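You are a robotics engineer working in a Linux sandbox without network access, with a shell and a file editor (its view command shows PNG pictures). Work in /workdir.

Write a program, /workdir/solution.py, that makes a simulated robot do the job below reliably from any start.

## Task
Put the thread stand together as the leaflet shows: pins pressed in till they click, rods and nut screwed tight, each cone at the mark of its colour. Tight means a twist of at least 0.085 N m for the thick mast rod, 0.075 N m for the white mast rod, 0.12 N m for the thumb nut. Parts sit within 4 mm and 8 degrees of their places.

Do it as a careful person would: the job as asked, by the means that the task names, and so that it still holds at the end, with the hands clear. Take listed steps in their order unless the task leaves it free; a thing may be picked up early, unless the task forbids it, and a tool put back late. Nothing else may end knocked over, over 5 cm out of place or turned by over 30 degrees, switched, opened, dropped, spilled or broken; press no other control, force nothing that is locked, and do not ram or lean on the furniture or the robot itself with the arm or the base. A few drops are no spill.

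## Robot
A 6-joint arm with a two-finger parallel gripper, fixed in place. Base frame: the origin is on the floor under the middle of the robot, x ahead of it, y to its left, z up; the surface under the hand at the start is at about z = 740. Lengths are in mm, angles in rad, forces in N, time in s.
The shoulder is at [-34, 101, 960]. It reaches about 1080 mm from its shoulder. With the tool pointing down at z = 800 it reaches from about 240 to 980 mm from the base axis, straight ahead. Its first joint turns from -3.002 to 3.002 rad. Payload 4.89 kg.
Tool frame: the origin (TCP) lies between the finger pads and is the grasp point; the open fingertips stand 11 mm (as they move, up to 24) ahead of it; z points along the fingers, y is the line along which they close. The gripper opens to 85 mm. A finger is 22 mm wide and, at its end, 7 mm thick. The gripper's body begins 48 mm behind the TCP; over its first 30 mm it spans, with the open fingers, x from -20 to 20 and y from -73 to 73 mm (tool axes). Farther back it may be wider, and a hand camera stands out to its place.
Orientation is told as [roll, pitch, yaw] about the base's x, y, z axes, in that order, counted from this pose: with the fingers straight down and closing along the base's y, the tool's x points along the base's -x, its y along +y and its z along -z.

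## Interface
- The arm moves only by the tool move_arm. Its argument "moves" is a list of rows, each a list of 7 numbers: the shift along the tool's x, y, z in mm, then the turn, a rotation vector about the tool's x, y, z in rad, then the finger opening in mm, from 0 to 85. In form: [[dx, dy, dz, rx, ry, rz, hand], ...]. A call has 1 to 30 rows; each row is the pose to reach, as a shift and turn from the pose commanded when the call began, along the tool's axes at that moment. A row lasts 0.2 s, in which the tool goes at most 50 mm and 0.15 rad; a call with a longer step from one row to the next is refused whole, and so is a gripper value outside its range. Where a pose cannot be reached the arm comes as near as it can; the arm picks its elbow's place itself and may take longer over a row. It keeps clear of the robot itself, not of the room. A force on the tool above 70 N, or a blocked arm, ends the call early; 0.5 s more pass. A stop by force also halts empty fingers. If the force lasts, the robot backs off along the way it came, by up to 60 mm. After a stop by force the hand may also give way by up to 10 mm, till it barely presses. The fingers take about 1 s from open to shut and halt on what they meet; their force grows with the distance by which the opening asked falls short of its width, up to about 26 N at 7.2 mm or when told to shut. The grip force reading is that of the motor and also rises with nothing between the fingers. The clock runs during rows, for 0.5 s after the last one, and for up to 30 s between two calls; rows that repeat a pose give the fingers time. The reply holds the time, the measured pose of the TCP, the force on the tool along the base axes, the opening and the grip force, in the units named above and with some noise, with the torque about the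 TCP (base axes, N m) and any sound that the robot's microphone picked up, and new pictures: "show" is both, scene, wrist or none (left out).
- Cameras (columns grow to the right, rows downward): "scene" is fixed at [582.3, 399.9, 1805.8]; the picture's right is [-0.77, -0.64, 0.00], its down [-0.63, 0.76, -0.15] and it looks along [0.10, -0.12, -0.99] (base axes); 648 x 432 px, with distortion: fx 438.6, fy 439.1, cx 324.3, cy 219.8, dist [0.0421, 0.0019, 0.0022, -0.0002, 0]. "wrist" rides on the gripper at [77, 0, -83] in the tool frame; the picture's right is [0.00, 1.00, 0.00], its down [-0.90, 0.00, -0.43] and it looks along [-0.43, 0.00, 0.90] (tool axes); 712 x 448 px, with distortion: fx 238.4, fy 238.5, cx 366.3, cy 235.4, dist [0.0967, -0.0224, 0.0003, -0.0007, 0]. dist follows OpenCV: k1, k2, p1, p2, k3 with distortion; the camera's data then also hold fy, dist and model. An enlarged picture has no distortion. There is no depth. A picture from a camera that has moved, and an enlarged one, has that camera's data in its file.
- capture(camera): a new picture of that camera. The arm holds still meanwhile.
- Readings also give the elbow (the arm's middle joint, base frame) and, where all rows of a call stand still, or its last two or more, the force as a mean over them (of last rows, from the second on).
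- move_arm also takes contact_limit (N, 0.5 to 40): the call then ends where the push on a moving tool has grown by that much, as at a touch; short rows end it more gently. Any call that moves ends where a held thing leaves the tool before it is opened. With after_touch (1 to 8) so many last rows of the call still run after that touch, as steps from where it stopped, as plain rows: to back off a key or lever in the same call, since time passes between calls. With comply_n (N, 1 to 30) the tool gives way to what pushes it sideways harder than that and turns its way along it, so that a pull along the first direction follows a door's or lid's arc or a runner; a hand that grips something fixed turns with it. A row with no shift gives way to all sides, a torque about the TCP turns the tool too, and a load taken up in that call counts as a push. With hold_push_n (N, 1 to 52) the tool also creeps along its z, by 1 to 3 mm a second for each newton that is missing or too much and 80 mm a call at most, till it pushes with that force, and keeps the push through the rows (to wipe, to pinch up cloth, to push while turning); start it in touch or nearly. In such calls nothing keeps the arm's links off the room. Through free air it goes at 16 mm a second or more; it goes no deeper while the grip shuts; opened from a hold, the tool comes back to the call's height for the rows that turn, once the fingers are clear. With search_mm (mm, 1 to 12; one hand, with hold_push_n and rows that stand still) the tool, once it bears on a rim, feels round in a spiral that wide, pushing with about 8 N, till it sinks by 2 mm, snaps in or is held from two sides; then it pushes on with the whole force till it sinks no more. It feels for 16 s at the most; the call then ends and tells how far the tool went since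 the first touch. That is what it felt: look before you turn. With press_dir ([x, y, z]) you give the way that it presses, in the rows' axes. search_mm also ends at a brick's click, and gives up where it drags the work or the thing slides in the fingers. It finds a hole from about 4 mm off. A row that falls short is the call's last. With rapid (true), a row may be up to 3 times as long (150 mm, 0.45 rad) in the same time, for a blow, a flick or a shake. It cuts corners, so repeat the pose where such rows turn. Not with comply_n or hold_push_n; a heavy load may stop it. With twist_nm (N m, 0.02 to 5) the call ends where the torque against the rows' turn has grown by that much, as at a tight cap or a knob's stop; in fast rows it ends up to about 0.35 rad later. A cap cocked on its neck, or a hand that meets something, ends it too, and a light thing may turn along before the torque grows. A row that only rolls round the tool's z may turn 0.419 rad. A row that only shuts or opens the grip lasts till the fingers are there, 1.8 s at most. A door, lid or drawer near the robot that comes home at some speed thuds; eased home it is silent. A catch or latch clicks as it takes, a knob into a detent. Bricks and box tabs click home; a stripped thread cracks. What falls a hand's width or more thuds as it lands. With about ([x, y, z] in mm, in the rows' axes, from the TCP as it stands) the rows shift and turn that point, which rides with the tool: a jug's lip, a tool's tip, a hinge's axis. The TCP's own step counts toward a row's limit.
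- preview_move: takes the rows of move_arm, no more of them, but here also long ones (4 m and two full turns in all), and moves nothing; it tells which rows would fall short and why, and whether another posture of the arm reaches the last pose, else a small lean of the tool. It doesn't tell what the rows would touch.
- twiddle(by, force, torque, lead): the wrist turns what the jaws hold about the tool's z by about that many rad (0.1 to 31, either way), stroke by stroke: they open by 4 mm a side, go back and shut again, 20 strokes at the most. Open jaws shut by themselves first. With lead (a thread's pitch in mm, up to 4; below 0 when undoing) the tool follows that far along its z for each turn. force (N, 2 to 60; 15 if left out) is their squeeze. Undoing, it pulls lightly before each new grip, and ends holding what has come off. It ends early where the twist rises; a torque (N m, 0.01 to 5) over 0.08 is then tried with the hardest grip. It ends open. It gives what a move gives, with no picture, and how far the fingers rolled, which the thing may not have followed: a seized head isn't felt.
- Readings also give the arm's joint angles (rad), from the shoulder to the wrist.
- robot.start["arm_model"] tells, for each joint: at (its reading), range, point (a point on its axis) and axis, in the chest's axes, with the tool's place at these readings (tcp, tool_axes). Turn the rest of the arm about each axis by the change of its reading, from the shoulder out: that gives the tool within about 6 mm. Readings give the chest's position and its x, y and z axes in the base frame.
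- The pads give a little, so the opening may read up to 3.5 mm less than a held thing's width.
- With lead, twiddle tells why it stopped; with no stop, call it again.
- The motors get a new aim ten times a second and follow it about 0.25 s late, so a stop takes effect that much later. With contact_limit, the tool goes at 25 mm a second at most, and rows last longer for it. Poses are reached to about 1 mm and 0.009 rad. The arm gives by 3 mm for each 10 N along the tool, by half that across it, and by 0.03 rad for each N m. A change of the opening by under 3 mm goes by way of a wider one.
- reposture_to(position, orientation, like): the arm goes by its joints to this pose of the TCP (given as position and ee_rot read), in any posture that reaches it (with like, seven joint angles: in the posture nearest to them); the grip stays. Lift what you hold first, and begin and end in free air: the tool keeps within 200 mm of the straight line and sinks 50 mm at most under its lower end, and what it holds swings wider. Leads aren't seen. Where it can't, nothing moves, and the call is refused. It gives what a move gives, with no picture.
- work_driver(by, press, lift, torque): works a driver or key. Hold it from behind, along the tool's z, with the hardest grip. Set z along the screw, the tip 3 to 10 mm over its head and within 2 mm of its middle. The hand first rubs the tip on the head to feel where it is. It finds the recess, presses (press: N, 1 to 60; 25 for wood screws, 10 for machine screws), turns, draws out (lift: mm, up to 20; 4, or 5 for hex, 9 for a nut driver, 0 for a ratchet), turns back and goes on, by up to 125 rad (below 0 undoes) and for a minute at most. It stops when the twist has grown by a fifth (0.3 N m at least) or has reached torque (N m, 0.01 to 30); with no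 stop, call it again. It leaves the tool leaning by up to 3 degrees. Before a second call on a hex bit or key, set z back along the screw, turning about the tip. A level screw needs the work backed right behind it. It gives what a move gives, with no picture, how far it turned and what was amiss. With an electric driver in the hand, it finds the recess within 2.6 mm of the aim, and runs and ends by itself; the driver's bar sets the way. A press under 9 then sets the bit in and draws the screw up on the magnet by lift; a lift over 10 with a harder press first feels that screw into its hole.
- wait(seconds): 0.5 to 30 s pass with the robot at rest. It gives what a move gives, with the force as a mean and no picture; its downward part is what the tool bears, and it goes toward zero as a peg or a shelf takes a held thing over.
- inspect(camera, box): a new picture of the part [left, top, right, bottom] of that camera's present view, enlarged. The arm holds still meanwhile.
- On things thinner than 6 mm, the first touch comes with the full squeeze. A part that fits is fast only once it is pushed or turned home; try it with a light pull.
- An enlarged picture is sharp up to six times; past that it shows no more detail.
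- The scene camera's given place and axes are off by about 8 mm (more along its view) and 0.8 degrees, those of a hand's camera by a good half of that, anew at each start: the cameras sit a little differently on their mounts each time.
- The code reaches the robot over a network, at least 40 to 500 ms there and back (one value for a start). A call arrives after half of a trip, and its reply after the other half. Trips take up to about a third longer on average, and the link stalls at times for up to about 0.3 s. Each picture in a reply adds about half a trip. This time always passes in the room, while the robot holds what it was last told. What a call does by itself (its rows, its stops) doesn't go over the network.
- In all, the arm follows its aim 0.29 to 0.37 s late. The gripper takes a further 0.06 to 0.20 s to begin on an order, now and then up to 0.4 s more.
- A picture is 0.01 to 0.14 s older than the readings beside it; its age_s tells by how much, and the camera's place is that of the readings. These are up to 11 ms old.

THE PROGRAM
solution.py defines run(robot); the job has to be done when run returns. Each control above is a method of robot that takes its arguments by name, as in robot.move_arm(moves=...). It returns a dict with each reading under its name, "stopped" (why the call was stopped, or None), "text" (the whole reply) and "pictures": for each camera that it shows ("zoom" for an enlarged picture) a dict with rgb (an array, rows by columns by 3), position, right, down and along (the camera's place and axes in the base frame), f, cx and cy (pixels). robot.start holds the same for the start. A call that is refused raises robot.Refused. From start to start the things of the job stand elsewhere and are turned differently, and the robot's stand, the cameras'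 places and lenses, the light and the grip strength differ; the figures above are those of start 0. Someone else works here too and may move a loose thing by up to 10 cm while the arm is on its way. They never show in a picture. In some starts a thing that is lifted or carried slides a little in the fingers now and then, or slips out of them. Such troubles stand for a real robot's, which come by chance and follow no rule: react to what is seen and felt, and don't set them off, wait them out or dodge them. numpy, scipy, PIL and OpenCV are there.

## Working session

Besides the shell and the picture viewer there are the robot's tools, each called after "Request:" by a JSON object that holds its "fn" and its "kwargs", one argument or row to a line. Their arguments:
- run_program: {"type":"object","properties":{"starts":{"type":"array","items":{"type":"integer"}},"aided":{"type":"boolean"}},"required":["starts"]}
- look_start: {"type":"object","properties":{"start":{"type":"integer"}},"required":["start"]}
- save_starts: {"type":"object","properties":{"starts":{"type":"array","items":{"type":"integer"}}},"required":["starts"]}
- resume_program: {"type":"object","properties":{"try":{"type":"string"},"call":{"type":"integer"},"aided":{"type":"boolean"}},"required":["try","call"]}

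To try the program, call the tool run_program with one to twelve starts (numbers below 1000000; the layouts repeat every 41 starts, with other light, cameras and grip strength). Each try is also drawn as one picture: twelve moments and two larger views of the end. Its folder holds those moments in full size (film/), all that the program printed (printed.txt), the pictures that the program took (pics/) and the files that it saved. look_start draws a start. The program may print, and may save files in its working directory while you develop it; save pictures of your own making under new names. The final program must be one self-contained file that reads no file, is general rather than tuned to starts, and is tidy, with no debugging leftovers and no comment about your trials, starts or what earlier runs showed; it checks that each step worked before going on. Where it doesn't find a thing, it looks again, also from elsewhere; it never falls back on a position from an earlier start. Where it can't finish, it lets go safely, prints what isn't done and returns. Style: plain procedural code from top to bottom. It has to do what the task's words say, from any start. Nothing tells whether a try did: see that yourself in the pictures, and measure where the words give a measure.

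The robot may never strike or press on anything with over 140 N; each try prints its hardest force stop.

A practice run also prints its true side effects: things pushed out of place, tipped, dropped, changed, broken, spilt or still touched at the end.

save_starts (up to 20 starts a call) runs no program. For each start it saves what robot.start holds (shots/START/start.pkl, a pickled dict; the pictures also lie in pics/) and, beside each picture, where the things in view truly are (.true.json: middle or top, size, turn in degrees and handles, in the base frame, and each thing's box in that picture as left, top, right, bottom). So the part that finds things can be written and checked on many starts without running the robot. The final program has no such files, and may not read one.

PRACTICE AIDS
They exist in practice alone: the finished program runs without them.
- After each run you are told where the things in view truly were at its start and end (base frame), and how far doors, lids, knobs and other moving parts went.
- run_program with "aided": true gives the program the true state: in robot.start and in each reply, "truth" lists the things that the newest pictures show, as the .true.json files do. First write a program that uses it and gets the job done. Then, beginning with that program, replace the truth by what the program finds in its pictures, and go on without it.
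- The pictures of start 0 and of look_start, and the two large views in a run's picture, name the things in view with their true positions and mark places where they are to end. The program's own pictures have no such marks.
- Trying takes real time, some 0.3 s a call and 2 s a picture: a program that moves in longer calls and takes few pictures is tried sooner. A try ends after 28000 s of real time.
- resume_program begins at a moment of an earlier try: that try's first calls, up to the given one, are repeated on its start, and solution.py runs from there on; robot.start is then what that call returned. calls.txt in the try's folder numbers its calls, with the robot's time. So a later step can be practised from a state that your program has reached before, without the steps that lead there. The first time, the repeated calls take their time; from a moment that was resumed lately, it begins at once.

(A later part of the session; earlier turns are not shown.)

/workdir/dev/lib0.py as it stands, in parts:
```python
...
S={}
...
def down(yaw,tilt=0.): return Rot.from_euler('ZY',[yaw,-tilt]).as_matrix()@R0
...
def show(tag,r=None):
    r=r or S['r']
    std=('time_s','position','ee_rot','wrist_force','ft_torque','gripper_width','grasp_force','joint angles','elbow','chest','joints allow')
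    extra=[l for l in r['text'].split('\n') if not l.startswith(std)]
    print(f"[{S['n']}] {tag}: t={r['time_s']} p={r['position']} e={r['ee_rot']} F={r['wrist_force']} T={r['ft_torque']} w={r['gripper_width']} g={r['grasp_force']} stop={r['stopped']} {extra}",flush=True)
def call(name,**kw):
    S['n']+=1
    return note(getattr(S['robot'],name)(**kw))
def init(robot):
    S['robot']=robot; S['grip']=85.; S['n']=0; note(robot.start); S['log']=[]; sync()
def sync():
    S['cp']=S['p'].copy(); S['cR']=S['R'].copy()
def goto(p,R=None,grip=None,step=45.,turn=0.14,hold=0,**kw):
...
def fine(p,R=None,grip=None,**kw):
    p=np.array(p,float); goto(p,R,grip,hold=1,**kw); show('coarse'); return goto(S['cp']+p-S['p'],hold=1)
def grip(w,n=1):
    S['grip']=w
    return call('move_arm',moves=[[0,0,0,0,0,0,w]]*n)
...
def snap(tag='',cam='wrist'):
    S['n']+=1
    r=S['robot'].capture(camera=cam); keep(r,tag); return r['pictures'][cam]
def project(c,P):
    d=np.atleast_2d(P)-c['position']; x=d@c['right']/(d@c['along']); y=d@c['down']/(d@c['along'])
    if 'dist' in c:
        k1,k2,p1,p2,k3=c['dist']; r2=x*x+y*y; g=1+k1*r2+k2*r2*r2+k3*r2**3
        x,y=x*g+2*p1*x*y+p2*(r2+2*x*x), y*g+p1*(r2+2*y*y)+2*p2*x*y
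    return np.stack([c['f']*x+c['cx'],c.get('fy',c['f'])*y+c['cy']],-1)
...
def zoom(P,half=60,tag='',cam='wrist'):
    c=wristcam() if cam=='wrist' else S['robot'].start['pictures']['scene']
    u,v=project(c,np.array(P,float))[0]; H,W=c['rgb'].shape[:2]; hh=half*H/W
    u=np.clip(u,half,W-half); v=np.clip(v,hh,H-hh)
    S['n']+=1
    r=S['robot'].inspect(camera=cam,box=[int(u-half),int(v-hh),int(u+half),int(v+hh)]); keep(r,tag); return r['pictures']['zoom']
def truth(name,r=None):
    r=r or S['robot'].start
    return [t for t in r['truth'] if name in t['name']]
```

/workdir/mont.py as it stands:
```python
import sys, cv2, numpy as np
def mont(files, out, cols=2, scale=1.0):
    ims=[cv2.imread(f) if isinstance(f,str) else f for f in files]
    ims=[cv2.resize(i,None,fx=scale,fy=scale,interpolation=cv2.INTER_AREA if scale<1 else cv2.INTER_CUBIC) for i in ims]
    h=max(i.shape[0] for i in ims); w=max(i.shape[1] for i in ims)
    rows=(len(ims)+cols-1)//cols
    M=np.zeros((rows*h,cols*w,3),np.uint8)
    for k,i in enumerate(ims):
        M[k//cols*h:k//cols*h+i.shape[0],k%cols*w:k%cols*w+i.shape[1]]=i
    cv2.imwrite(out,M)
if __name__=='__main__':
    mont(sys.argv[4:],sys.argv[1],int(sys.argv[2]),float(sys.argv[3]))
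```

View /workdir/tmp/a.png

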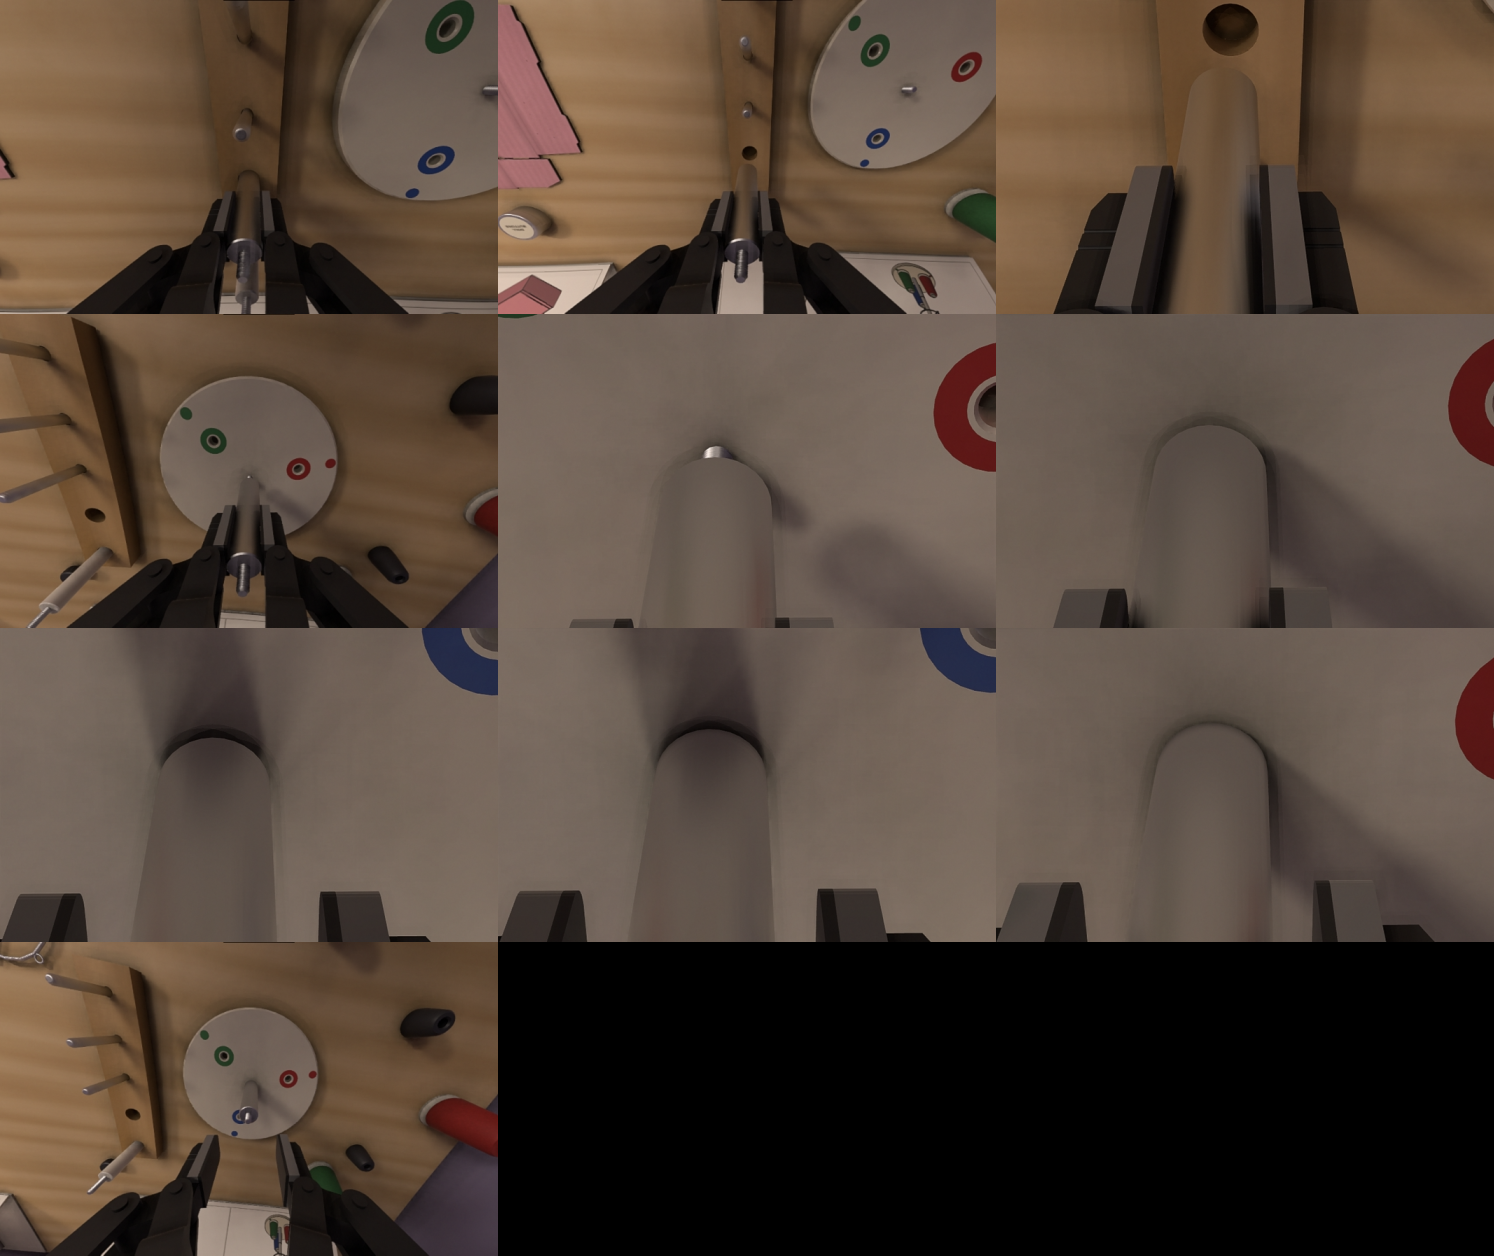

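```bash
cd /workdir; cat > dev/cal0.py <<'EOF'
import sys; sys.path.insert(0,'dev')
from lib0 import *
from scipy.optimize import least_squares
log=pickle.load(open('runs/003_start0/log.pkl','rb'))
def ortho(c,centre,half,res):
    g=np.arange(-half,half+1e-6,res); X,Y=np.meshgrid(g+centre[0],g+centre[1])
    uv=project(c,np.stack([X.ravel(),Y.ravel(),np.full(X.size,centre[2])],-1)).reshape(*X.shape,2).astype(np.float32)
    return cv2.remap(c['rgb'],uv[...,0],uv[...,1],cv2.INTER_LINEAR),X,Y
obs=[]
for i,(tag,r) in enumerate(log):
    c=list(r['pictures'].values())[0]
    if i>9: break
    im,X,Y=ortho(c,[722,266,756],105,0.25)
    f=im.astype(float)+1
    for k in range(3):
        o=[j for j in range(3) if j!=k]
        s=np.log(f[...,k])-np.log(np.maximum(f[...,o[0]],f[...,o[1]]))
        th=[0.7,0.12,0.2][k]
        m=(s>th).astype(np.uint8)
        cs,_=cv2.findContours(m,cv2.RETR_EXTERNAL,cv2.CHAIN_APPROX_NONE)
        for q in cs:
            a=cv2.contourArea(q)/16
            if a<40: continue
            (x,y),rad=cv2.minEnclosingCircle(q)
            if a/(np.pi*(rad/4)**2)<0.88: continue
            M=cv2.moments(q); P=np.array([722-105+M['m10']/M['m00']/4,266-105+M['m01']/M['m00']/4,756])
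            print(i,'dist' in c,k,P,np.sqrt(a/np.pi))
            obs.append((i,c,k,a>200,project(c,P)[0]))
def fix(c,x):
    c=dict(c); A=np.stack([c['right'],c['down'],c['along']],1)
    c['position']=c['position']+A@x[:3]; A=A@Rot.from_rotvec(x[3:6]).as_matrix()
    c['right'],c['down'],c['along']=A.T; return c
def res(x):
    out=[]
    for i,c,k,big,uv in obs:
        a=x[8]+[0,1,2][k]*2*np.pi/3; r=x[9] if big else x[10]
        P=np.array([x[6]+r*np.cos(a),x[7]+r*np.sin(a),756])
        cc=fix(c,x); out+=list((project(cc,P)[0]-uv)/c['f']*np.linalg.norm(P-cc['position']))
    return np.array(out)
s=least_squares(res,[0,0,0,0,0,0,722,266,1.7,54,85]); np.set_printoptions(precision=4); print(s.x, np.degrees(s.x[8]), np.sqrt(np.mean(s.fun**2))); print(np.round(s.fun.reshape(-1,2),2).tolist())
print(np.sqrt(np.diag(np.linalg.inv(s.jac.T@s.jac)))*0.1)
np.save('tmp/cal0.npy',s.x)
for tag,r in log:
    for t in r['truth']:
        if 'leaflet' in t['name'] or 'block' in t['name']: print(t)
EOF
python3 dev/cal0.py | awk '!seen[$0]++'
```

```text
0 True 0 [707.79 344.6  756.  ] 4.609466878367608
0 True 0 [714.08 311.95 756.  ] 12.269502100617062
0 True 1 [683.66 223.41 756.  ] 12.332173178651411
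0 True 1 [658.51 201.56 756.  ] 4.656700655643514
0 True 2 [775.74 241.18 756.  ] 12.258146705217543
0 True 2 [807.24 230.31 756.  ] 4.501379087833741
1 False 0 [707.99 344.86 756.  ] 5.076726661633833
1 False 0 [714.37 312.2  756.  ] 12.65895466954725
1 False 1 [683.88 223.64 756.  ] 12.697399629533992
1 False 1 [658.69 201.76 756.  ] 5.099209627740205
1 False 2 [776.09 241.4  756.  ] 12.6876033100625
2 False 0 [714.45 312.15 756.  ] 12.697399629533992
3 True 0 [709.25 347.32 756.  ] 5.03343595404184
3 True 0 [715.83 313.79 756.  ] 12.811265943048605
3 True 1 [684.58 222.75 756.  ] 12.931823400194151
3 True 1 [658.71 200.24 756.  ] 5.107980372233981
3 True 2 [779.5  240.94 756.  ] 12.820967774005915
3 True 2 [812.08 229.72 756.  ] 4.823532237193657
4 False 0 [716.07 313.97 756.  ] 13.112477815384977
6 True 0 [712.97 354.04 756.  ] 4.371331645502396
6 True 0 [719.29 321.25 756.  ] 12.120641883075443
6 True 1 [688.68 232.63 756.  ] 12.297035834101935
6 True 1 [663.62 210.78 756.  ] 4.640652242640261
6 True 2 [780.8  250.49 756.  ] 12.405357019687887
6 True 2 [812.35 239.62 756.  ] 4.743472365221147
7 False 0 [719.  321.6 756. ] 12.653059928985694
7 False 1 [688.45 232.91 756.  ] 12.668773142030496
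7 False 1 [663.31 211.04 756.  ] 5.076726661633833
7 False 2 [780.56 250.81 756.  ] 12.732994584579275
7 False 2 [812.12 239.94 756.  ] 5.1371080387144765
8 True 0 [698.65 349.38 756.  ] 4.666303210439708
8 True 0 [704.94 316.72 756.  ] 12.226864989972121
8 True 1 [674.3  227.97 756.  ] 12.029614790437217
8 True 1 [649.02 206.12 756.  ] 4.094020633114253
8 True 2 [766.38 245.96 756.  ] 12.25368277797577
8 True 2 [797.89 235.16 756.  ] 4.569369660781235
9 False 0 [705.13 316.44 756.  ] 12.667595327148854
9 False 1 [674.48 227.65 756.  ] 12.629059638229824
9 False 1 [649.2  205.67 756.  ] 4.977794210553451
9 False 2 [766.62 245.63 756.  ] 12.684074782892905
9 False 2 [798.1  234.79 756.  ] 5.0865140751182665
[-10.8609  -2.207    8.8106   0.003    0.0982  -0.1975 722.2179 266.0287   1.9823  51.9645  83.9487] 113.5796188410148 0.14150946979147377
[[0.23, 0.07], [0.22, 0.14], [0.18, 0.02], [0.2, 0.01], [0.2, 0.11], [0.16, 0.2], [-0.02, -0.13], [-0.01, -0.14], [-0.07, -0.21], [-0.05, -0.22], [-0.03, -0.19], [0.05, -0.22], [-0.03, 0.14], [0.02, 0.11], [-0.01, 0.02], [0.02, 0.0], [0.07, 0.0], [0.05, 0.02], [-0.13, -0.09], [0.08, 0.16], [0.07, 0.17], [0.03, 0.05], [0.06, 0.07], [0.08, 0.1], [0.06, 0.11], [-0.22, -0.11], [-0.19, -0.22], [-0.23, -0.2], [-0.2, -0.19], [-0.25, -0.2], [0.05, 0.23], [0.08, 0.24], [0.08, 0.15], [0.16, 0.21], [0.01, 0.19], [-0.08, 0.21], [-0.12, -0.08], [-0.11, -0.14], [-0.05, -0.19], [-0.18, -0.12], [-0.22, -0.14]]
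[4.8135 0.6036 0.3215 0.0005 0.0271 0.0567 0.0176 0.0711 0.0628 0.0489 0.0743]
{'name': 'pin block', 'centre': [718.0, 105.0, 750.0], 'size': [50.0, 250.0, 20.0], 'yaw': -99.0, 'tilt': 0, 'foot_top_z': [740.0, 760.0]}
{'name': 'thread stand leaflet', 'centre': [1072.0, 206.0, 873.0], 'size': [420.0, 193.0, 265.0], 'yaw': -99.0, 'tilt': 0, 'foot_top_z': [740.0, 1005.0]}
```

```bash
cd /workdir; cat > dev/room.py <<'EOF'
import sys; sys.path.insert(0,'dev'); sys.path.insert(0,'.')
from lib0 import *
import json
from mont import mont
ims=[]
for s in [0,3,5,6,8,13,12,17,19]:
    d=pickle.load(open(f'shots/{s}/start.pkl','rb')); c=d['pictures']['scene']
    t=json.load(open(f'shots/{s}/pics/000_scene.true.json'))['things']
    g=np.arange(-200,1400,3.); h=np.arange(-1200,1300,3.) 
    cy=t[0]['centre'][1]; h=np.arange(cy+800,cy-800,-3.)
    X,Y=np.meshgrid(g,h)
    uv=project(c,np.stack([X.ravel(),Y.ravel(),np.full(X.size,740)],-1)).reshape(*X.shape,2).astype(np.float32)
    im=cv2.remap(c['rgb'],uv[...,0],uv[...,1],cv2.INTER_LINEAR)[...,::-1].copy()
    P=lambda x,y:(int((x+200)/3),int((cy+800-y)/3))
    cv2.circle(im,P(60,0),5,(0,255,255),-1); cv2.circle(im,P(60,0),int(920/3),(0,255,255),1); cv2.circle(im,P(60,0),int(1070/3),(0,0,255),1)
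    for q in t: cv2.circle(im,P(*q['centre'][:2]),2,(0,255,0),-1)
    cv2.circle(im,P(*c['position'][:2]),5,(255,255,0),1)
    cv2.putText(im,str(s),(5,25),0,0.8,(255,255,255),2)
    ims.append(im)
mont(ims,'tmp/a.png',3)
EOF
python3 dev/room.py
```

```text
(no output)
```

View /workdir/tmp/a.png

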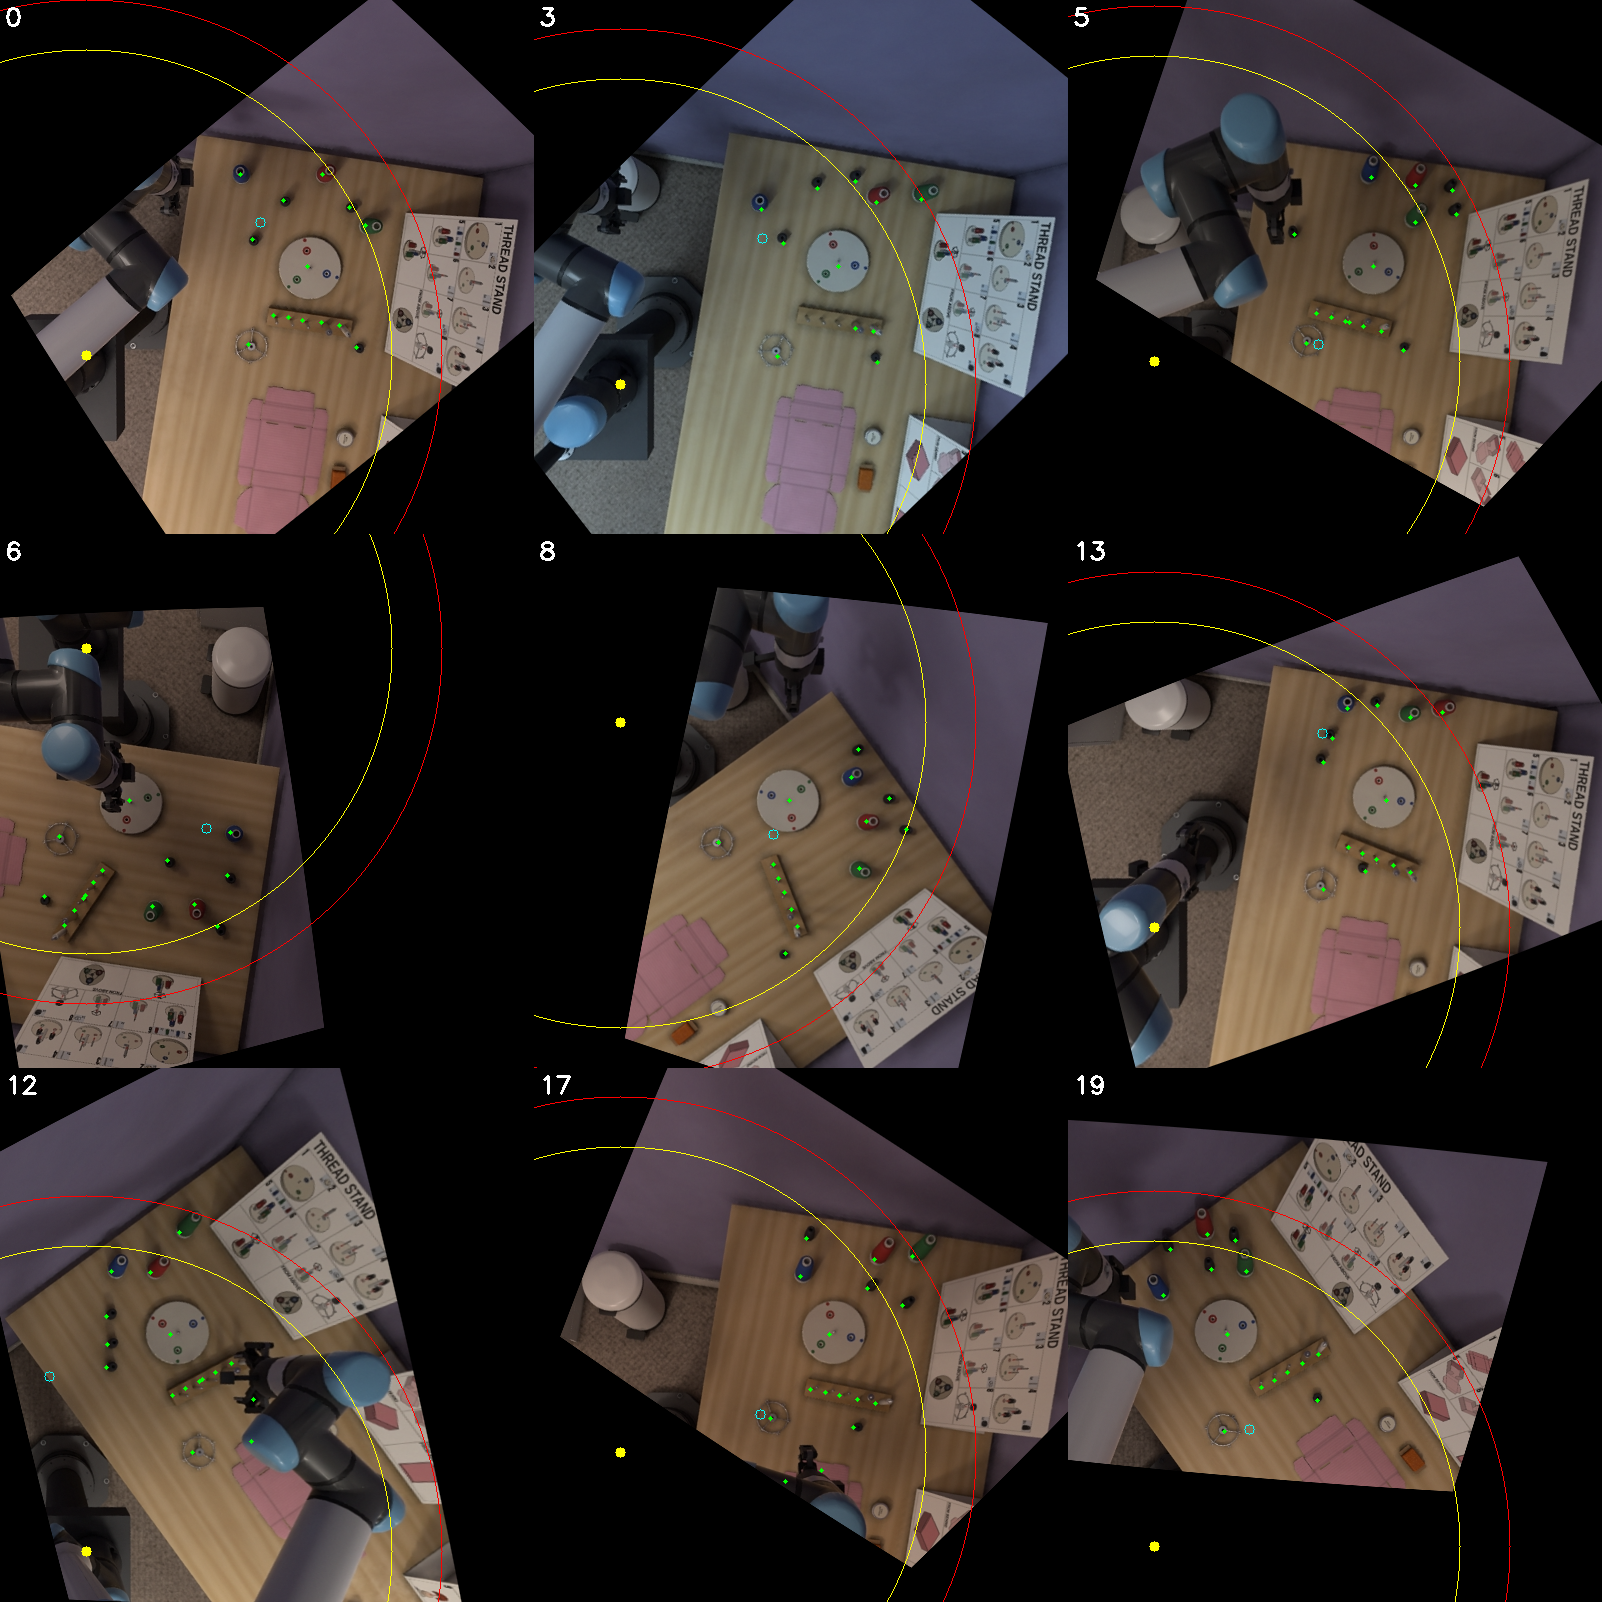

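```bash
cd /workdir; tail -5 runs/004_start0/calls.txt | cut -c1-150; cat > dev/e3.py <<'EOF'
B=np.array([721.5,265.9])
def sock(k): a=np.radians(101+120*k); return B+52*np.array([np.cos(a),np.sin(a)])
def run(robot):
    init(robot)
    for k,pin in enumerate([(619.5,120),(664,113),(708,106)]):
        goto([*S['p'][:2],920])
        goto([*pin,920],down(-0.157),30)
        fine([*pin,850]); goto(S['cp']+[0,0,-42],step=20,hold=1); show('down'); off=np.array(pin)-S['p'][:2]
        grip(0); show('grip')
        goto([*pin,920],step=30); show('lift'); zoom(S['p']+[0,0,-20],100)
        a=np.radians(101+120*k)
        yaw=[a-np.pi,a-np.pi,a-2*np.pi][k]
        s=sock(k)
        goto([*s,920],down(yaw)); fine([*s,826]); show('over'); zoom([*s,760],60)
        goto([*s,800],step=3,contact_limit=3); show('touch'); print(truth('pin',S['r']))
        if k==0:
            for f in (6,10,15,20,25,30,35):
                r=call('move_arm',moves=[[0,0,0,0,0,0,0]]*8,hold_push_n=f); show(f'push {f}'); sync(); print([t for t in truth('pin',snap() and S['log'][-1][1]) if t['centre'][1]>200])
                if 'click' in r['text']: break
        elif k==1:
            r=call('move_arm',moves=[[0,0,0,0,0,0,0]]*3,hold_push_n=25,search_mm=3); show('search'); sync()
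        else:
            for i in range(14):
                r=goto(S['cp']+[0,0,-1.5],hold=2); show('step')
                if 'click' in r['text'] or r['wrist_force'][2]>35: break
        zoom([*s,760],60); print([t for t in truth('pin',S['log'][-1][1]) if t['centre'][1]>200])
        sync(); goto(S['cp']+[0,0,2],hold=2); show('pull')
        grip(30); goto(S['cp']+[0,0,100]); snap()
    for k,h in enumerate([(556,348),(651,464),(848,444)]):
        yaw0=np.arctan2(h[1],h[0]-60)
        goto([*h,900],down(yaw0),60); show('over'); goto([*h,800],step=30); goto([*h,768],step=15,hold=1); show('down')
        grip(0); show('grip'); snap()
        goto([*h,900],step=30); show('lift'); zoom(S['p'],100); print(truth('holder',S['log'][-1][1]))
        a=np.radians(101+120*k)
        yaw=[a-np.pi,a-np.pi,a-2*np.pi][k]
        s=sock(k)
        goto([*s,900],down(yaw)); fine([*s,855]); show('over'); zoom([*s,815],60)
        goto([*s,778],step=3,contact_limit=4); show('touch'); snap(); print(truth('holder',S['log'][-1][1]))
        grip(45); goto(S['cp']+[0,0,120]); snap(); print(truth('holder',S['log'][-1][1]))
EOF
cat dev/lib0.py dev/e3.py > solution.py
```

```text
23 153.0 s inspect
24 187.5 s twiddle
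25 187.7 s inspect
26 189.0 s move_arm
27 189.2 s capture
```

Request:
{"fn": "resume_program", "kwargs": {
  "try": "runs/004_start0",
  "call": 27,
  "aided": true
}}

```text
start 0: the program ran to its end; ended at 385 s after 131 calls; force stops 0; side effects: none; picture: runs/005_start0/film.png
truly, at the start (base frame, mm): thread stand base middle [722.0, 266.0, 754.0], turned -109.0 degrees; cone holder middle [556.0, 348.0, 758.0], turned 118.0 degrees; red thread cone middle [768.0, 544.0, 782.0], turned 131.0 degrees; cone holder middle [651.0, 464.0, 758.0], turned -66.0 degrees; green thread cone middle [897.0, 390.0, 782.0], turned -51.0 degrees; cone holder middle [848.0, 444.0, 758.0], turned 137.0 degrees; blue thread cone middle [520.0, 544.0, 782.0], turned 170.0 degrees; thread guide ring middle [546.0, 33.0, 746.0], turned -34.0 degrees; spool pin middle [620.0, 120.0, 780.0], turned -99.0 degrees; spool pin middle [664.0, 113.0, 780.0], turned -99.0 degrees; spool pin middle [708.0, 106.0, 780.0], turned -99.0 degrees; thick mast rod middle [763.0, 98.0, 793.0], turned -99.0 degrees; white mast rod middle [817.0, 89.0, 793.0], turned -99.0 degrees; thumb nut middle [868.0, 25.0, 748.0], turned 148.0 degrees
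truly, at the end (base frame, mm): thread stand base middle [721.0, 266.0, 754.0], turned -109.0 degrees; cone holder middle [711.0, 318.0, 774.0], turned 6.0 degrees; red thread cone middle [768.0, 544.0, 782.0], turned 131.0 degrees; cone holder middle [682.0, 232.0, 774.0], turned -80.0 degrees; green thread cone middle [901.0, 383.0, 782.0], turned -48.0 degrees; cone holder middle [770.0, 249.0, 774.0], turned 93.0 degrees; blue thread cone middle [520.0, 544.0, 782.0], turned 170.0 degrees; thread guide ring middle [546.0, 33.0, 746.0], turned -34.0 degrees; spool pin middle [711.0, 318.0, 780.0], turned 180.0 degrees; spool pin middle [682.0, 232.0, 780.0], turned -34.0 degrees; spool pin middle [770.0, 249.0, 780.0], turned -102.0 degrees; thick mast rod middle [721.0, 266.0, 805.0], turned -76.0 degrees; white mast rod middle [817.0, 89.0, 793.0], turned -99.0 degrees; thumb nut middle [868.0, 25.0, 748.0], turned 148.0 degrees; pin block middle [718.0, 104.0, 750.0], turned -99.0 degrees; thread stand leaflet middle [1072.0, 206.0, 873.0], turned -99.0 degrees
truly, parts that move: pink kit box inner wall turns from 90 (shut) to 0 (open) degrees: 0 at the start, 0 to 0 on the way, 0 at the end
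 -0.003, 0.513] F=[0.0, -1.4, 0.5] T=[0.0, 0.01, 0.03] w=59.8 g=0.0 stop=None []
[118] down: t=365.6 p=[850.3, 445.7, 789.9] e=[-0.07, -0.035, 0.501] F=[-8.3, -1.0, 33.5] T=[-1.54, -1.52, -0.46] w=64.2 g=9.9 stop=None []
[119] grip: t=367.2 p=[848.1, 443.9, 767.7] e=[0.002, -0.002, 0.515] F=[-0.3, -0.3, -0.2] T=[0.02, 0.0, -0.01] w=29.8 g=25.7 stop=None ['mean force: [-2.49, -0.17, 14.73]']
[121] lift: t=369.3 p=[846.7, 443.9, 899.5] e=[0.0, 0.0, 0.515] F=[-0.8, 0.4, -0.5] T=[-0.01, 0.03, 0.02] w=29.8 g=25.6 stop=None []
[{'name': 'cone holder', 'centre': [711.0, 318.0, 774.0], 'size': [32.0, 32.0, 36.0], 'yaw': 6.0, 'tilt': 1, 'foot_top_z': [756.0, 792.0]}, {'name': 'cone holder', 'centre': [682.0, 232.0, 774.0], 'size': [32.0, 32.0, 36.0], 'yaw': -80.0, 'tilt': 0, 'foot_top_z': [756.0, 792.0]}, {'name': 'cone holder', 'centre': [846.0, 443.0, 892.0], 'size': [32.0, 32.0, 36.0], 'yaw': 142.0, 'tilt': 2, 'foot_top_z': [873.0, 910.0]}]
[124] coarse: t=373.8 p=[769.4, 250.1, 855.3] e=[0.0, -0.002, -0.333] F=[-0.2, -0.2, 0.5] T=[-0.02, 0.0, -0.01] w=29.8 g=26.5 stop=None []
[125] over: t=375.0 p=[771.6, 249.4, 855.5] e=[0.0, -0.002, -0.333] F=[0.1, 1.0, -0.9] T=[-0.03, 0.0, 0.03] w=29.8 g=25.4 stop=None []
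[127] touch: t=381.4 p=[770.6, 248.5, 782.5] e=[-0.002, -0.002, -0.332] F=[0.4, 0.3, 0.6] T=[-0.04, 0.01, 0.03] w=29.8 g=25.7 stop=stopped in row 26: the force on the tool changed by as much as was asked; the commanded pose now lies on the row's line, as far along as the tool got ["stopped in row 26: the force on the tool changed by as much as was asked; the commanded pose now lies on the row's line, as far along as the tool got"]
[{'name': 'cone holder', 'centre': [711.0, 318.0, 774.0], 'size': [32.0, 32.0, 36.0], 'yaw': 6.0, 'tilt': 1, 'foot_top_z': [756.0, 792.0]}, {'name': 'cone holder', 'centre': [682.0, 232.0, 774.0], 'size': [32.0, 32.0, 36.0], 'yaw': -80.0, 'tilt': 0, 'foot_top_z': [756.0, 792.0]}, {'name': 'cone holder', 'centre': [770.0, 249.0, 774.0], 'size': [32.0, 32.0, 36.0], 'yaw': 93.0, 'tilt': 1, 'foot_top_z': [756.0, 793.0]}]
[{'name': 'cone holder', 'centre': [711.0, 318.0, 774.0], 'size': [32.0, 32.0, 36.0], 'yaw': 6.0, 'tilt': 1, 'foot_top_z': [756.0, 792.0]}, {'name': 'cone holder', 'centre': [682.0, 232.0, 774.0], 'size': [32.0, 32.0, 36.0], 'yaw': -80.0, 'tilt': 0, 'foot_top_z': [756.0, 792.0]}, {'name': 'cone holder', 'centre': [770.0, 249.0, 774.0], 'size': [32.0, 32.0, 36.0], 'yaw': 93.0, 'tilt': 0, 'foot_top_z': [756.0, 792.0]}]
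```

```bash
cd /workdir; R=runs/005_start0; sed -e 's/T=\[[^]]*\] //; s/; the commanded pose[^"]*//g; s/the force on the tool changed by as much as was asked/touch/g' $R/printed.txt | grep -v "^\[{'name': 'cone" | grep -v coarse | cut -c1-260 | head -64
```

```text
[5] down: t=196.7 p=[616.5, 118.9, 808.6] e=[0.002, 0.002, -0.154] F=[-0.7, 0.1, 0.4] w=29.7 g=0.0 stop=None []
[6] grip: t=198.2 p=[616.6, 119.2, 808.7] e=[0.003, 0.002, -0.152] F=[0.4, 1.3, -0.2] w=8.4 g=25.7 stop=None ['mean force: [0.22, 0.63, 0.09]']
[7] lift: t=199.8 p=[618.5, 118.2, 920.2] e=[0.002, 0.004, -0.153] F=[0.0, -0.2, -0.6] w=8.4 g=25.6 stop=None []
[11] over: t=205.5 p=[711.9, 317.9, 825.8] e=[0.002, 0.0, -1.379] F=[0.2, 0.0, -0.1] w=8.4 g=25.8 stop=None []
[13] touch: t=207.4 p=[711.5, 317.2, 819.7] e=[0.002, 0.0, -1.379] F=[-0.9, -0.4, 1.0] w=8.4 g=26.4 stop=stopped in row 5: touch"stopped in row 5: touch"]
[{'name': 'spool pin', 'centre': [712.0, 315.0, 791.0], 'size': [8.0, 8.0, 70.0], 'yaw': -169.0, 'tilt': 0, 'foot_top_z': [756.0, 826.0]}, {'name': 'spool pin', 'centre': [664.0, 113.0, 780.0], 'size': [8.0, 8.0, 70.0], 'yaw': -99.0, 'tilt': 0, 'foot_top_z': [
[14] push 6: t=209.8 p=[711.3, 317.0, 819.7] e=[0.005, 0.0, -1.379] F=[0.9, 0.4, 5.7] w=8.4 g=26.0 stop=None ['mean force: [0.13, 0.26, 5.69]']
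[{'name': 'spool pin', 'centre': [712.0, 314.0, 791.0], 'size': [8.0, 8.0, 70.0], 'yaw': -169.0, 'tilt': 0, 'foot_top_z': [756.0, 826.0]}]
[16] push 10: t=212.5 p=[711.8, 317.1, 819.5] e=[0.003, 0.0, -1.379] F=[-1.3, 0.6, 9.3] w=8.4 g=26.1 stop=None ['mean force: [-1.15, -0.28, 9.09]']
[{'name': 'spool pin', 'centre': [712.0, 315.0, 791.0], 'size': [8.0, 8.0, 70.0], 'yaw': -169.0, 'tilt': 0, 'foot_top_z': [756.0, 826.0]}]
[18] push 15: t=215.2 p=[711.4, 317.6, 818.4] e=[0.007, 0.0, -1.379] F=[-0.5, 0.5, 12.6] w=8.4 g=26.0 stop=None ['mean force: [-0.48, 0.45, 13.2]']
[{'name': 'spool pin', 'centre': [712.0, 315.0, 791.0], 'size': [8.0, 8.0, 70.0], 'yaw': -170.0, 'tilt': 1, 'foot_top_z': [756.0, 826.0]}]
[20] push 20: t=217.9 p=[711.9, 317.8, 807.9] e=[0.005, 0.0, -1.378] F=[-1.0, 1.8, 12.6] w=8.4 g=26.3 stop=None ['mean force: [-0.72, 0.9, 13.76]']
[{'name': 'spool pin', 'centre': [712.0, 316.0, 791.0], 'size': [8.0, 8.0, 70.0], 'yaw': -170.0, 'tilt': 2, 'foot_top_z': [756.0, 826.0]}]
[22] push 25: t=220.5 p=[711.0, 319.3, 786.3] e=[0.007, 0.009, -1.377] F=[0.6, 6.4, 7.9] w=8.4 g=25.9 stop=None ['mean force: [-0.51, 2.77, 12.72]']
[{'name': 'spool pin', 'centre': [711.0, 320.0, 785.0], 'size': [8.0, 8.0, 70.0], 'yaw': -179.0, 'tilt': 7, 'foot_top_z': [749.0, 820.0]}]
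[24] push 30: t=223.2 p=[711.4, 318.8, 780.1] e=[0.004, 0.004, -1.378] F=[-5.6, 1.3, 29.6] w=8.4 g=26.0 stop=None ['mean force: [-4.44, 2.33, 24.3]', 'heard: snap']
[{'name': 'spool pin', 'centre': [711.0, 319.0, 780.0], 'size': [8.0, 8.0, 70.0], 'yaw': 180.0, 'tilt': 4, 'foot_top_z': [745.0, 815.0]}]
[26] push 35: t=225.9 p=[711.4, 318.8, 780.1] e=[0.004, 0.004, -1.378] F=[-9.1, 1.2, 34.2] w=8.4 g=26.1 stop=None ['mean force: [-7.5, 0.83, 34.14]']
[{'name': 'spool pin', 'centre': [711.0, 319.0, 780.0], 'size': [8.0, 8.0, 70.0], 'yaw': 180.0, 'tilt': 4, 'foot_top_z': [745.0, 815.0]}]
[{'name': 'spool pin', 'centre': [711.0, 319.0, 780.0], 'size': [8.0, 8.0, 70.0], 'yaw': 180.0, 'tilt': 4, 'foot_top_z': [745.0, 815.0]}]
[29] pull: t=227.9 p=[711.4, 318.8, 780.1] e=[0.004, 0.004, -1.378] F=[-7.6, 0.4, 31.7] w=7.6 g=26.3 stop=None ['mean force: [-6.41, 1.46, 31.34]']
[37] down: t=239.8 p=[664.0, 112.7, 808.1] e=[-0.007, 0.0, -0.157] F=[0.4, 0.1, 0.0] w=29.9 g=0.0 stop=None []
[38] grip: t=241.3 p=[664.0, 112.7, 808.2] e=[-0.007, 0.0, -0.157] F=[0.1, 0.7, 1.2] w=8.1 g=25.7 stop=None ['mean force: [-0.09, 0.14, 0.21]']
[39] lift: t=242.9 p=[663.6, 111.7, 904.3] e=[-0.007, 0.002, -0.157] F=[-0.2, 0.7, -0.5] w=8.1 g=25.8 stop=None []
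[43] over: t=248.2 p=[682.0, 230.3, 823.4] e=[-0.004, 0.007, 0.712] F=[-0.2, 0.1, -1.1] w=8.1 g=26.2 stop=None []
[45] touch: t=250.3 p=[681.6, 231.3, 814.4] e=[-0.002, 0.007, 0.712] F=[-0.6, 1.1, -3.7] w=8.1 g=25.6 stop=stopped in row 5: touch"stopped in row 5: touch"]
[{'name': 'spool pin', 'centre': [712.0, 318.0, 780.0], 'size': [8.0, 8.0, 70.0], 'yaw': 180.0, 'tilt': 3, 'foot_top_z': [745.0, 815.0]}, {'name': 'spool pin', 'centre': [681.0, 231.0, 787.0], 'size': [8.0, 8.0, 70.0], 'yaw': -45.0, 'tilt': 1, 'foot_top_z': [7
[46] search: t=261.1 p=[678.5, 232.9, 800.8] e=[-0.061, 0.023, 0.709] F=[0.1, 0.5, -5.7] w=7.7 g=25.9 stop=stopped in row 3: it sank and bears again, or is held from two sides
[{'name': 'spool pin', 'centre': [712.0, 318.0, 780.0], 'size': [8.0, 8.0, 70.0], 'yaw': 180.0, 'tilt': 3, 'foot_top_z': [745.0, 815.0]}, {'name': 'spool pin', 'centre': [680.0, 232.0, 780.0], 'size': [8.0, 8.0, 70.0], 'yaw': -34.0, 'tilt': 4, 'foot_top_z': [7
[48] pull: t=262.9 p=[678.5, 233.2, 801.9] e=[-0.061, 0.023, 0.709] F=[0.1, 0.0, -8.7] w=7.7 g=25.9 stop=None ['mean force: [0.19, 0.31, -8.84]']
[56] down: t=274.1 p=[707.1, 106.1, 809.1] e=[0.0, 0.0, -0.157] F=[0.1, 0.4, 0.4] w=29.6 g=0.1 stop=None []
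[57] grip: t=275.7 p=[707.1, 106.0, 809.2] e=[0.0, 0.0, -0.157] F=[0.2, -0.2, 0.0] w=7.9 g=25.3 stop=None ['mean force: [-0.03, 0.03, -0.13]']
[58] lift: t=277.3 p=[707.4, 106.9, 920.9] e=[0.0, 0.002, -0.157] F=[0.4, -0.1, -0.6] w=7.9 g=25.8 stop=None []
[62] over: t=282.2 p=[771.0, 249.8, 826.6] e=[0.002, -0.003, -0.328] F=[-0.4, -0.8, -0.2] w=7.9 g=25.8 stop=None []
[64] touch: t=284.2 p=[770.5, 249.0, 819.0] e=[-0.003, -0.004, -0.328] F=[-0.3, -2.6, -1.1] w=7.9 g=25.9 stop=stopped in row 5: touch"stopped in row 5: touch"]
[{'name': 'spool pin', 'centre': [712.0, 318.0, 780.0], 'size': [8.0, 8.0, 70.0], 'yaw': 180.0, 'tilt': 2, 'foot_top_z': [745.0, 815.0]}, {'name': 'spool pin', 'centre': [680.0, 232.0, 780.0], 'size': [8.0, 8.0, 70.0], 'yaw': -34.0, 'tilt': 4, 'foot_top_z': [7
[65] step: t=285.6 p=[770.5, 248.9, 818.5] e=[-0.002, -0.004, -0.328] F=[-1.8, -1.8, 0.1] w=7.9 g=26.0 stop=None ['mean force: [-1.35, -1.93, 1.45]']
[66] step: t=286.9 p=[770.3, 248.9, 817.7] e=[0.0, -0.003, -0.328] F=[-0.8, -1.3, 2.0] w=7.9 g=26.3 stop=None ['mean force: [-1.36, -1.3, 1.67]']
[67] step: t=288.3 p=[770.9, 248.8, 816.8] e=[-0.004, -0.002, -0.33] F=[-2.3, -2.1, 2.8] w=7.9 g=25.4 stop=None ['mean force: [-2.44, -1.68, 3.28]']
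[68] step: t=289.7 p=[770.4, 248.8, 815.3] e=[-0.004, -0.005, -0.33] F=[1.1, -1.6, 3.7] w=7.9 g=25.3 stop=None ['mean force: [-0.2, -2.24, 3.2]']
[69] step: t=291.1 p=[770.2, 248.7, 814.8] e=[-0.002, -0.003, -0.328] F=[-1.8, -2.6, 5.2] w=7.9 g=25.7 stop=None ['mean force: [-1.74, -1.46, 5.5]']
[70] step: t=292.5 p=[770.3, 248.7, 814.0] e=[0.0, -0.004, -0.328] F=[-2.1, -1.5, 7.9] w=7.9 g=25.4 stop=None ['mean force: [-1.54, -1.29, 7.36]']
[71] step: t=293.9 p=[770.6, 249.2, 813.6] e=[-0.005, -0.006, -0.33] F=[-2.7, -2.8, 10.1] w=7.9 g=25.2 stop=None ['mean force: [-2.53, -3.18, 9.46]']
[72] step: t=295.3 p=[771.0, 248.6, 812.9] e=[-0.002, -0.005, -0.33] F=[-1.6, -2.3, 10.6] w=7.9 g=25.6 stop=None ['mean force: [-2.17, -2.14, 10.94]']
[73] step: t=296.7 p=[771.4, 248.8, 810.4] e=[-0.001, -0.007, -0.33] F=[-1.0, -2.8, 8.8] w=7.9 g=26.1 stop=None ['mean force: [-1.22, -2.35, 9.2]']
[74] step: t=298.1 p=[771.0, 248.9, 808.9] e=[-0.001, -0.007, -0.33] F=[-2.9, -3.2, 9.1] w=7.9 g=25.7 stop=None ['mean force: [-1.38, -2.33, 8.98]', 'heard: snap']
[75] step: t=299.4 p=[770.8, 249.1, 808.8] e=[-0.004, -0.01, -0.33] F=[-1.1, -4.0, 10.9] w=7.9 g=25.4 stop=None ['mean force: [-0.79, -3.9, 11.31]']
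[76] step: t=300.8 p=[771.5, 248.6, 807.9] e=[-0.004, -0.009, -0.33] F=[-1.5, -3.2, 14.2] w=7.9 g=25.8 stop=None ['mean force: [-1.92, -3.26, 14.09]']
[77] step: t=302.2 p=[771.4, 248.6, 807.3] e=[-0.004, -0.01, -0.33] F=[-1.3, -4.0, 13.8] w=7.9 g=25.9 stop=None ['mean force: [-0.8, -4.25, 14.16]']
[78] step: t=303.6 p=[771.3, 248.8, 806.2] e=[-0.006, -0.01, -0.33] F=[-0.5, -3.7, 14.5] w=7.9 g=25.5 stop=None ['mean force: [-0.95, -4.15, 14.23]']
[{'name': 'spool pin', 'centre': [712.0, 318.0, 780.0], 'size': [8.0, 8.0, 70.0], 'yaw': 180.0, 'tilt': 2, 'foot_top_z': [745.0, 815.0]}, {'name': 'spool pin', 'centre': [680.0, 232.0, 780.0], 'size': [8.0, 8.0, 70.0], 'yaw': -34.0, 'tilt': 3, 'foot_top_z': [7
[80] pull: t=305.4 p=[771.4, 248.6, 806.1] e=[-0.003, -0.007, -0.33] F=[-1.7, -3.0, 11.8] w=7.9 g=25.5 stop=None ['mean force: [-1.59, -3.05, 12.0]']
[84] over: t=311.2 p=[557.0, 347.3, 894.8] e=[0.009, 0.0, 0.611] F=[1.0, 0.3, 0.0] w=60.4 g=0.1 stop=None []
[86] down: t=314.4 p=[555.3, 349.1, 762.1] e=[0.009, 0.0, 0.609] F=[0.2, -0.1, -0.2] w=60.4 g=0.2 stop=None []
[87] grip: t=315.9 p=[555.4, 349.3, 763.4] e=[0.007, -0.002, 0.609] F=[-0.3, 0.0, 2.7] w=31.9 g=25.3 stop=None ['mean force: [0.29, -0.51, 1.62]']
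[89] lift: t=318.0 p=[555.4, 347.4, 895.1] e=[0.007, -0.002, 0.609] F=[-0.5, 0.6, 0.7] w=31.9 g=26.0 stop=None []
[93] over: t=324.5 p=[711.5, 316.9, 856.3] e=[-0.003, 0.009, -1.382] F=[0.3, -0.2, 0.0] w=31.9 g=26.2 stop=None []
[95] touch: t=330.5 p=[710.9, 317.2, 790.5] e=[-0.004, 0.009, -1.38] F=[1.3, -0.3, -1.8] w=31.9 g=26.2 stop=stopped in row 25: touch"stopped in row 25: touch"]
[100] over: t=337.7 p=[650.1, 464.6, 899.7] e=[-0.002, -0.002, 0.665] F=[-0.6, -0.1, 0.3] w=59.7 g=0.1 stop=None []
[102] down: t=340.9 p=[651.2, 464.7, 767.9] e=[-0.002, -0.002, 0.661] F=[0.0, 0.9, 0.3] w=59.7 g=0.0 stop=None []
[103] grip: t=342.5 p=[651.2, 464.7, 768.1] e=[-0.002, -0.002, 0.661] F=[-0.2, 0.1, 0.6] w=31.0 g=25.4 stop=None ['mean force: [0.11, 0.16, -0.16]']
[105] lift: t=344.6 p=[651.2, 465.8, 900.5] e=[-0.002, -0.002, 0.661] F=[-0.2, 0.2, 0.1] w=31.0 g=25.8 stop=None []
[109] over: t=349.2 p=[682.3, 231.5, 854.9] e=[0.002, 0.0, 0.714] F=[0.1, 0.9, -0.6] w=31.0 g=26.4 stop=None []
```

```bash
cd /workdir; tail -2 runs/005_start0/calls.txt | cut -c1-150; python3 - <<'EOF'
s=open('dev/lib0.py').read()
s=s.replace("""    extra=[l for l in r['text'].split('\\n') if not l.startswith(std)]""","""    extra=[l[:90] for l in r['text'].split('\\n') if not l.startswith(std+('stopped',))]""")
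s=s.replace("stop={r['stopped']}","stop={str(r['stopped'])[:60]}")
s=s.replace("""    p=np.array(p,float); goto(p,R,grip,hold=1,**kw); show('coarse'); return goto(S['cp']+p-S['p'],hold=1)""","""    p=np.array(p,float); goto(p,R,grip,hold=1,**kw); e=[]
    for i in range(8):
        d=p-S['p']; e.append(np.round(d,1).tolist())
        if np.hypot(*d[:2])<0.3 and abs(d[2])<0.8: break
        goto(S['cp']+0.7*d)
    print('   fine',e)""")
s+='''
def tr(name):
    r=S['log'][-1][1]
    print('   ',[(t['name'],t['centre'],t['yaw'],t['tilt'],t['foot_top_z']) for t in r['truth'] if name in t['name']])
'''
open('dev/lib0.py','w').write(s)
EOF
cat > dev/e4.py <<'EOF'
B=np.array([721.3,265.9])
def sock(k): a=np.radians(101+120*k); return B+52*np.array([np.cos(a),np.sin(a)])
def run(robot):
    init(robot)
    for k,h in enumerate([(768,544),(901,383),(520,544)]):
        yaw0=[1.41,0.43,1.41][k]
        goto([*S['p'][:2],960])
        goto([*h,960],down(yaw0),70); goto([*h,860]); fine([*h,808],step=15); show('down')
        grip(0); show('grip'); snap()
        goto([*h,960],step=30); show('lift'); snap(); tr('thread cone')
        a=np.radians(101+120*k)
        yaw=[a-np.pi,a-np.pi,a-2*np.pi][k]
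        s=sock(k)
        goto([*s,960],down(yaw)); fine([*s,890]); show('over'); snap()
        goto([*s,815],step=3,contact_limit=4); show('touch'); snap(); tr('thread cone')
        grip(60); goto(S['cp']+[0,0,120]); snap(); tr('thread cone')
    w=(817,89)
    goto([*S['p'][:2],960]); goto([*w,960],down(-0.157),40); goto([*w,860]); fine([*w,806],step=20); grip(0); show('grip')
    goto([*w,960],step=30); snap(); tr('white')
    goto([*B,960],down(0.3)); fine([*B,918]); snap(); zoom([*B,850],60)
    goto([*B,895],step=2,contact_limit=3); show('touch'); zoom([*B,850],60); tr('white')
    for i in range(4):
        r=call('twiddle',by=25,force=25,torque=0.1,lead=1.0); show('twiddle'); snap(); tr('rod'); tr('base')
        if r['stopped']: break
    sync(); S['grip']=40
    goto([*B,1000]); snap()
EOF
cat dev/lib0.py dev/e4.py > solution.py
```

```text
157 384.4 s move_arm
158 384.6 s capture
```

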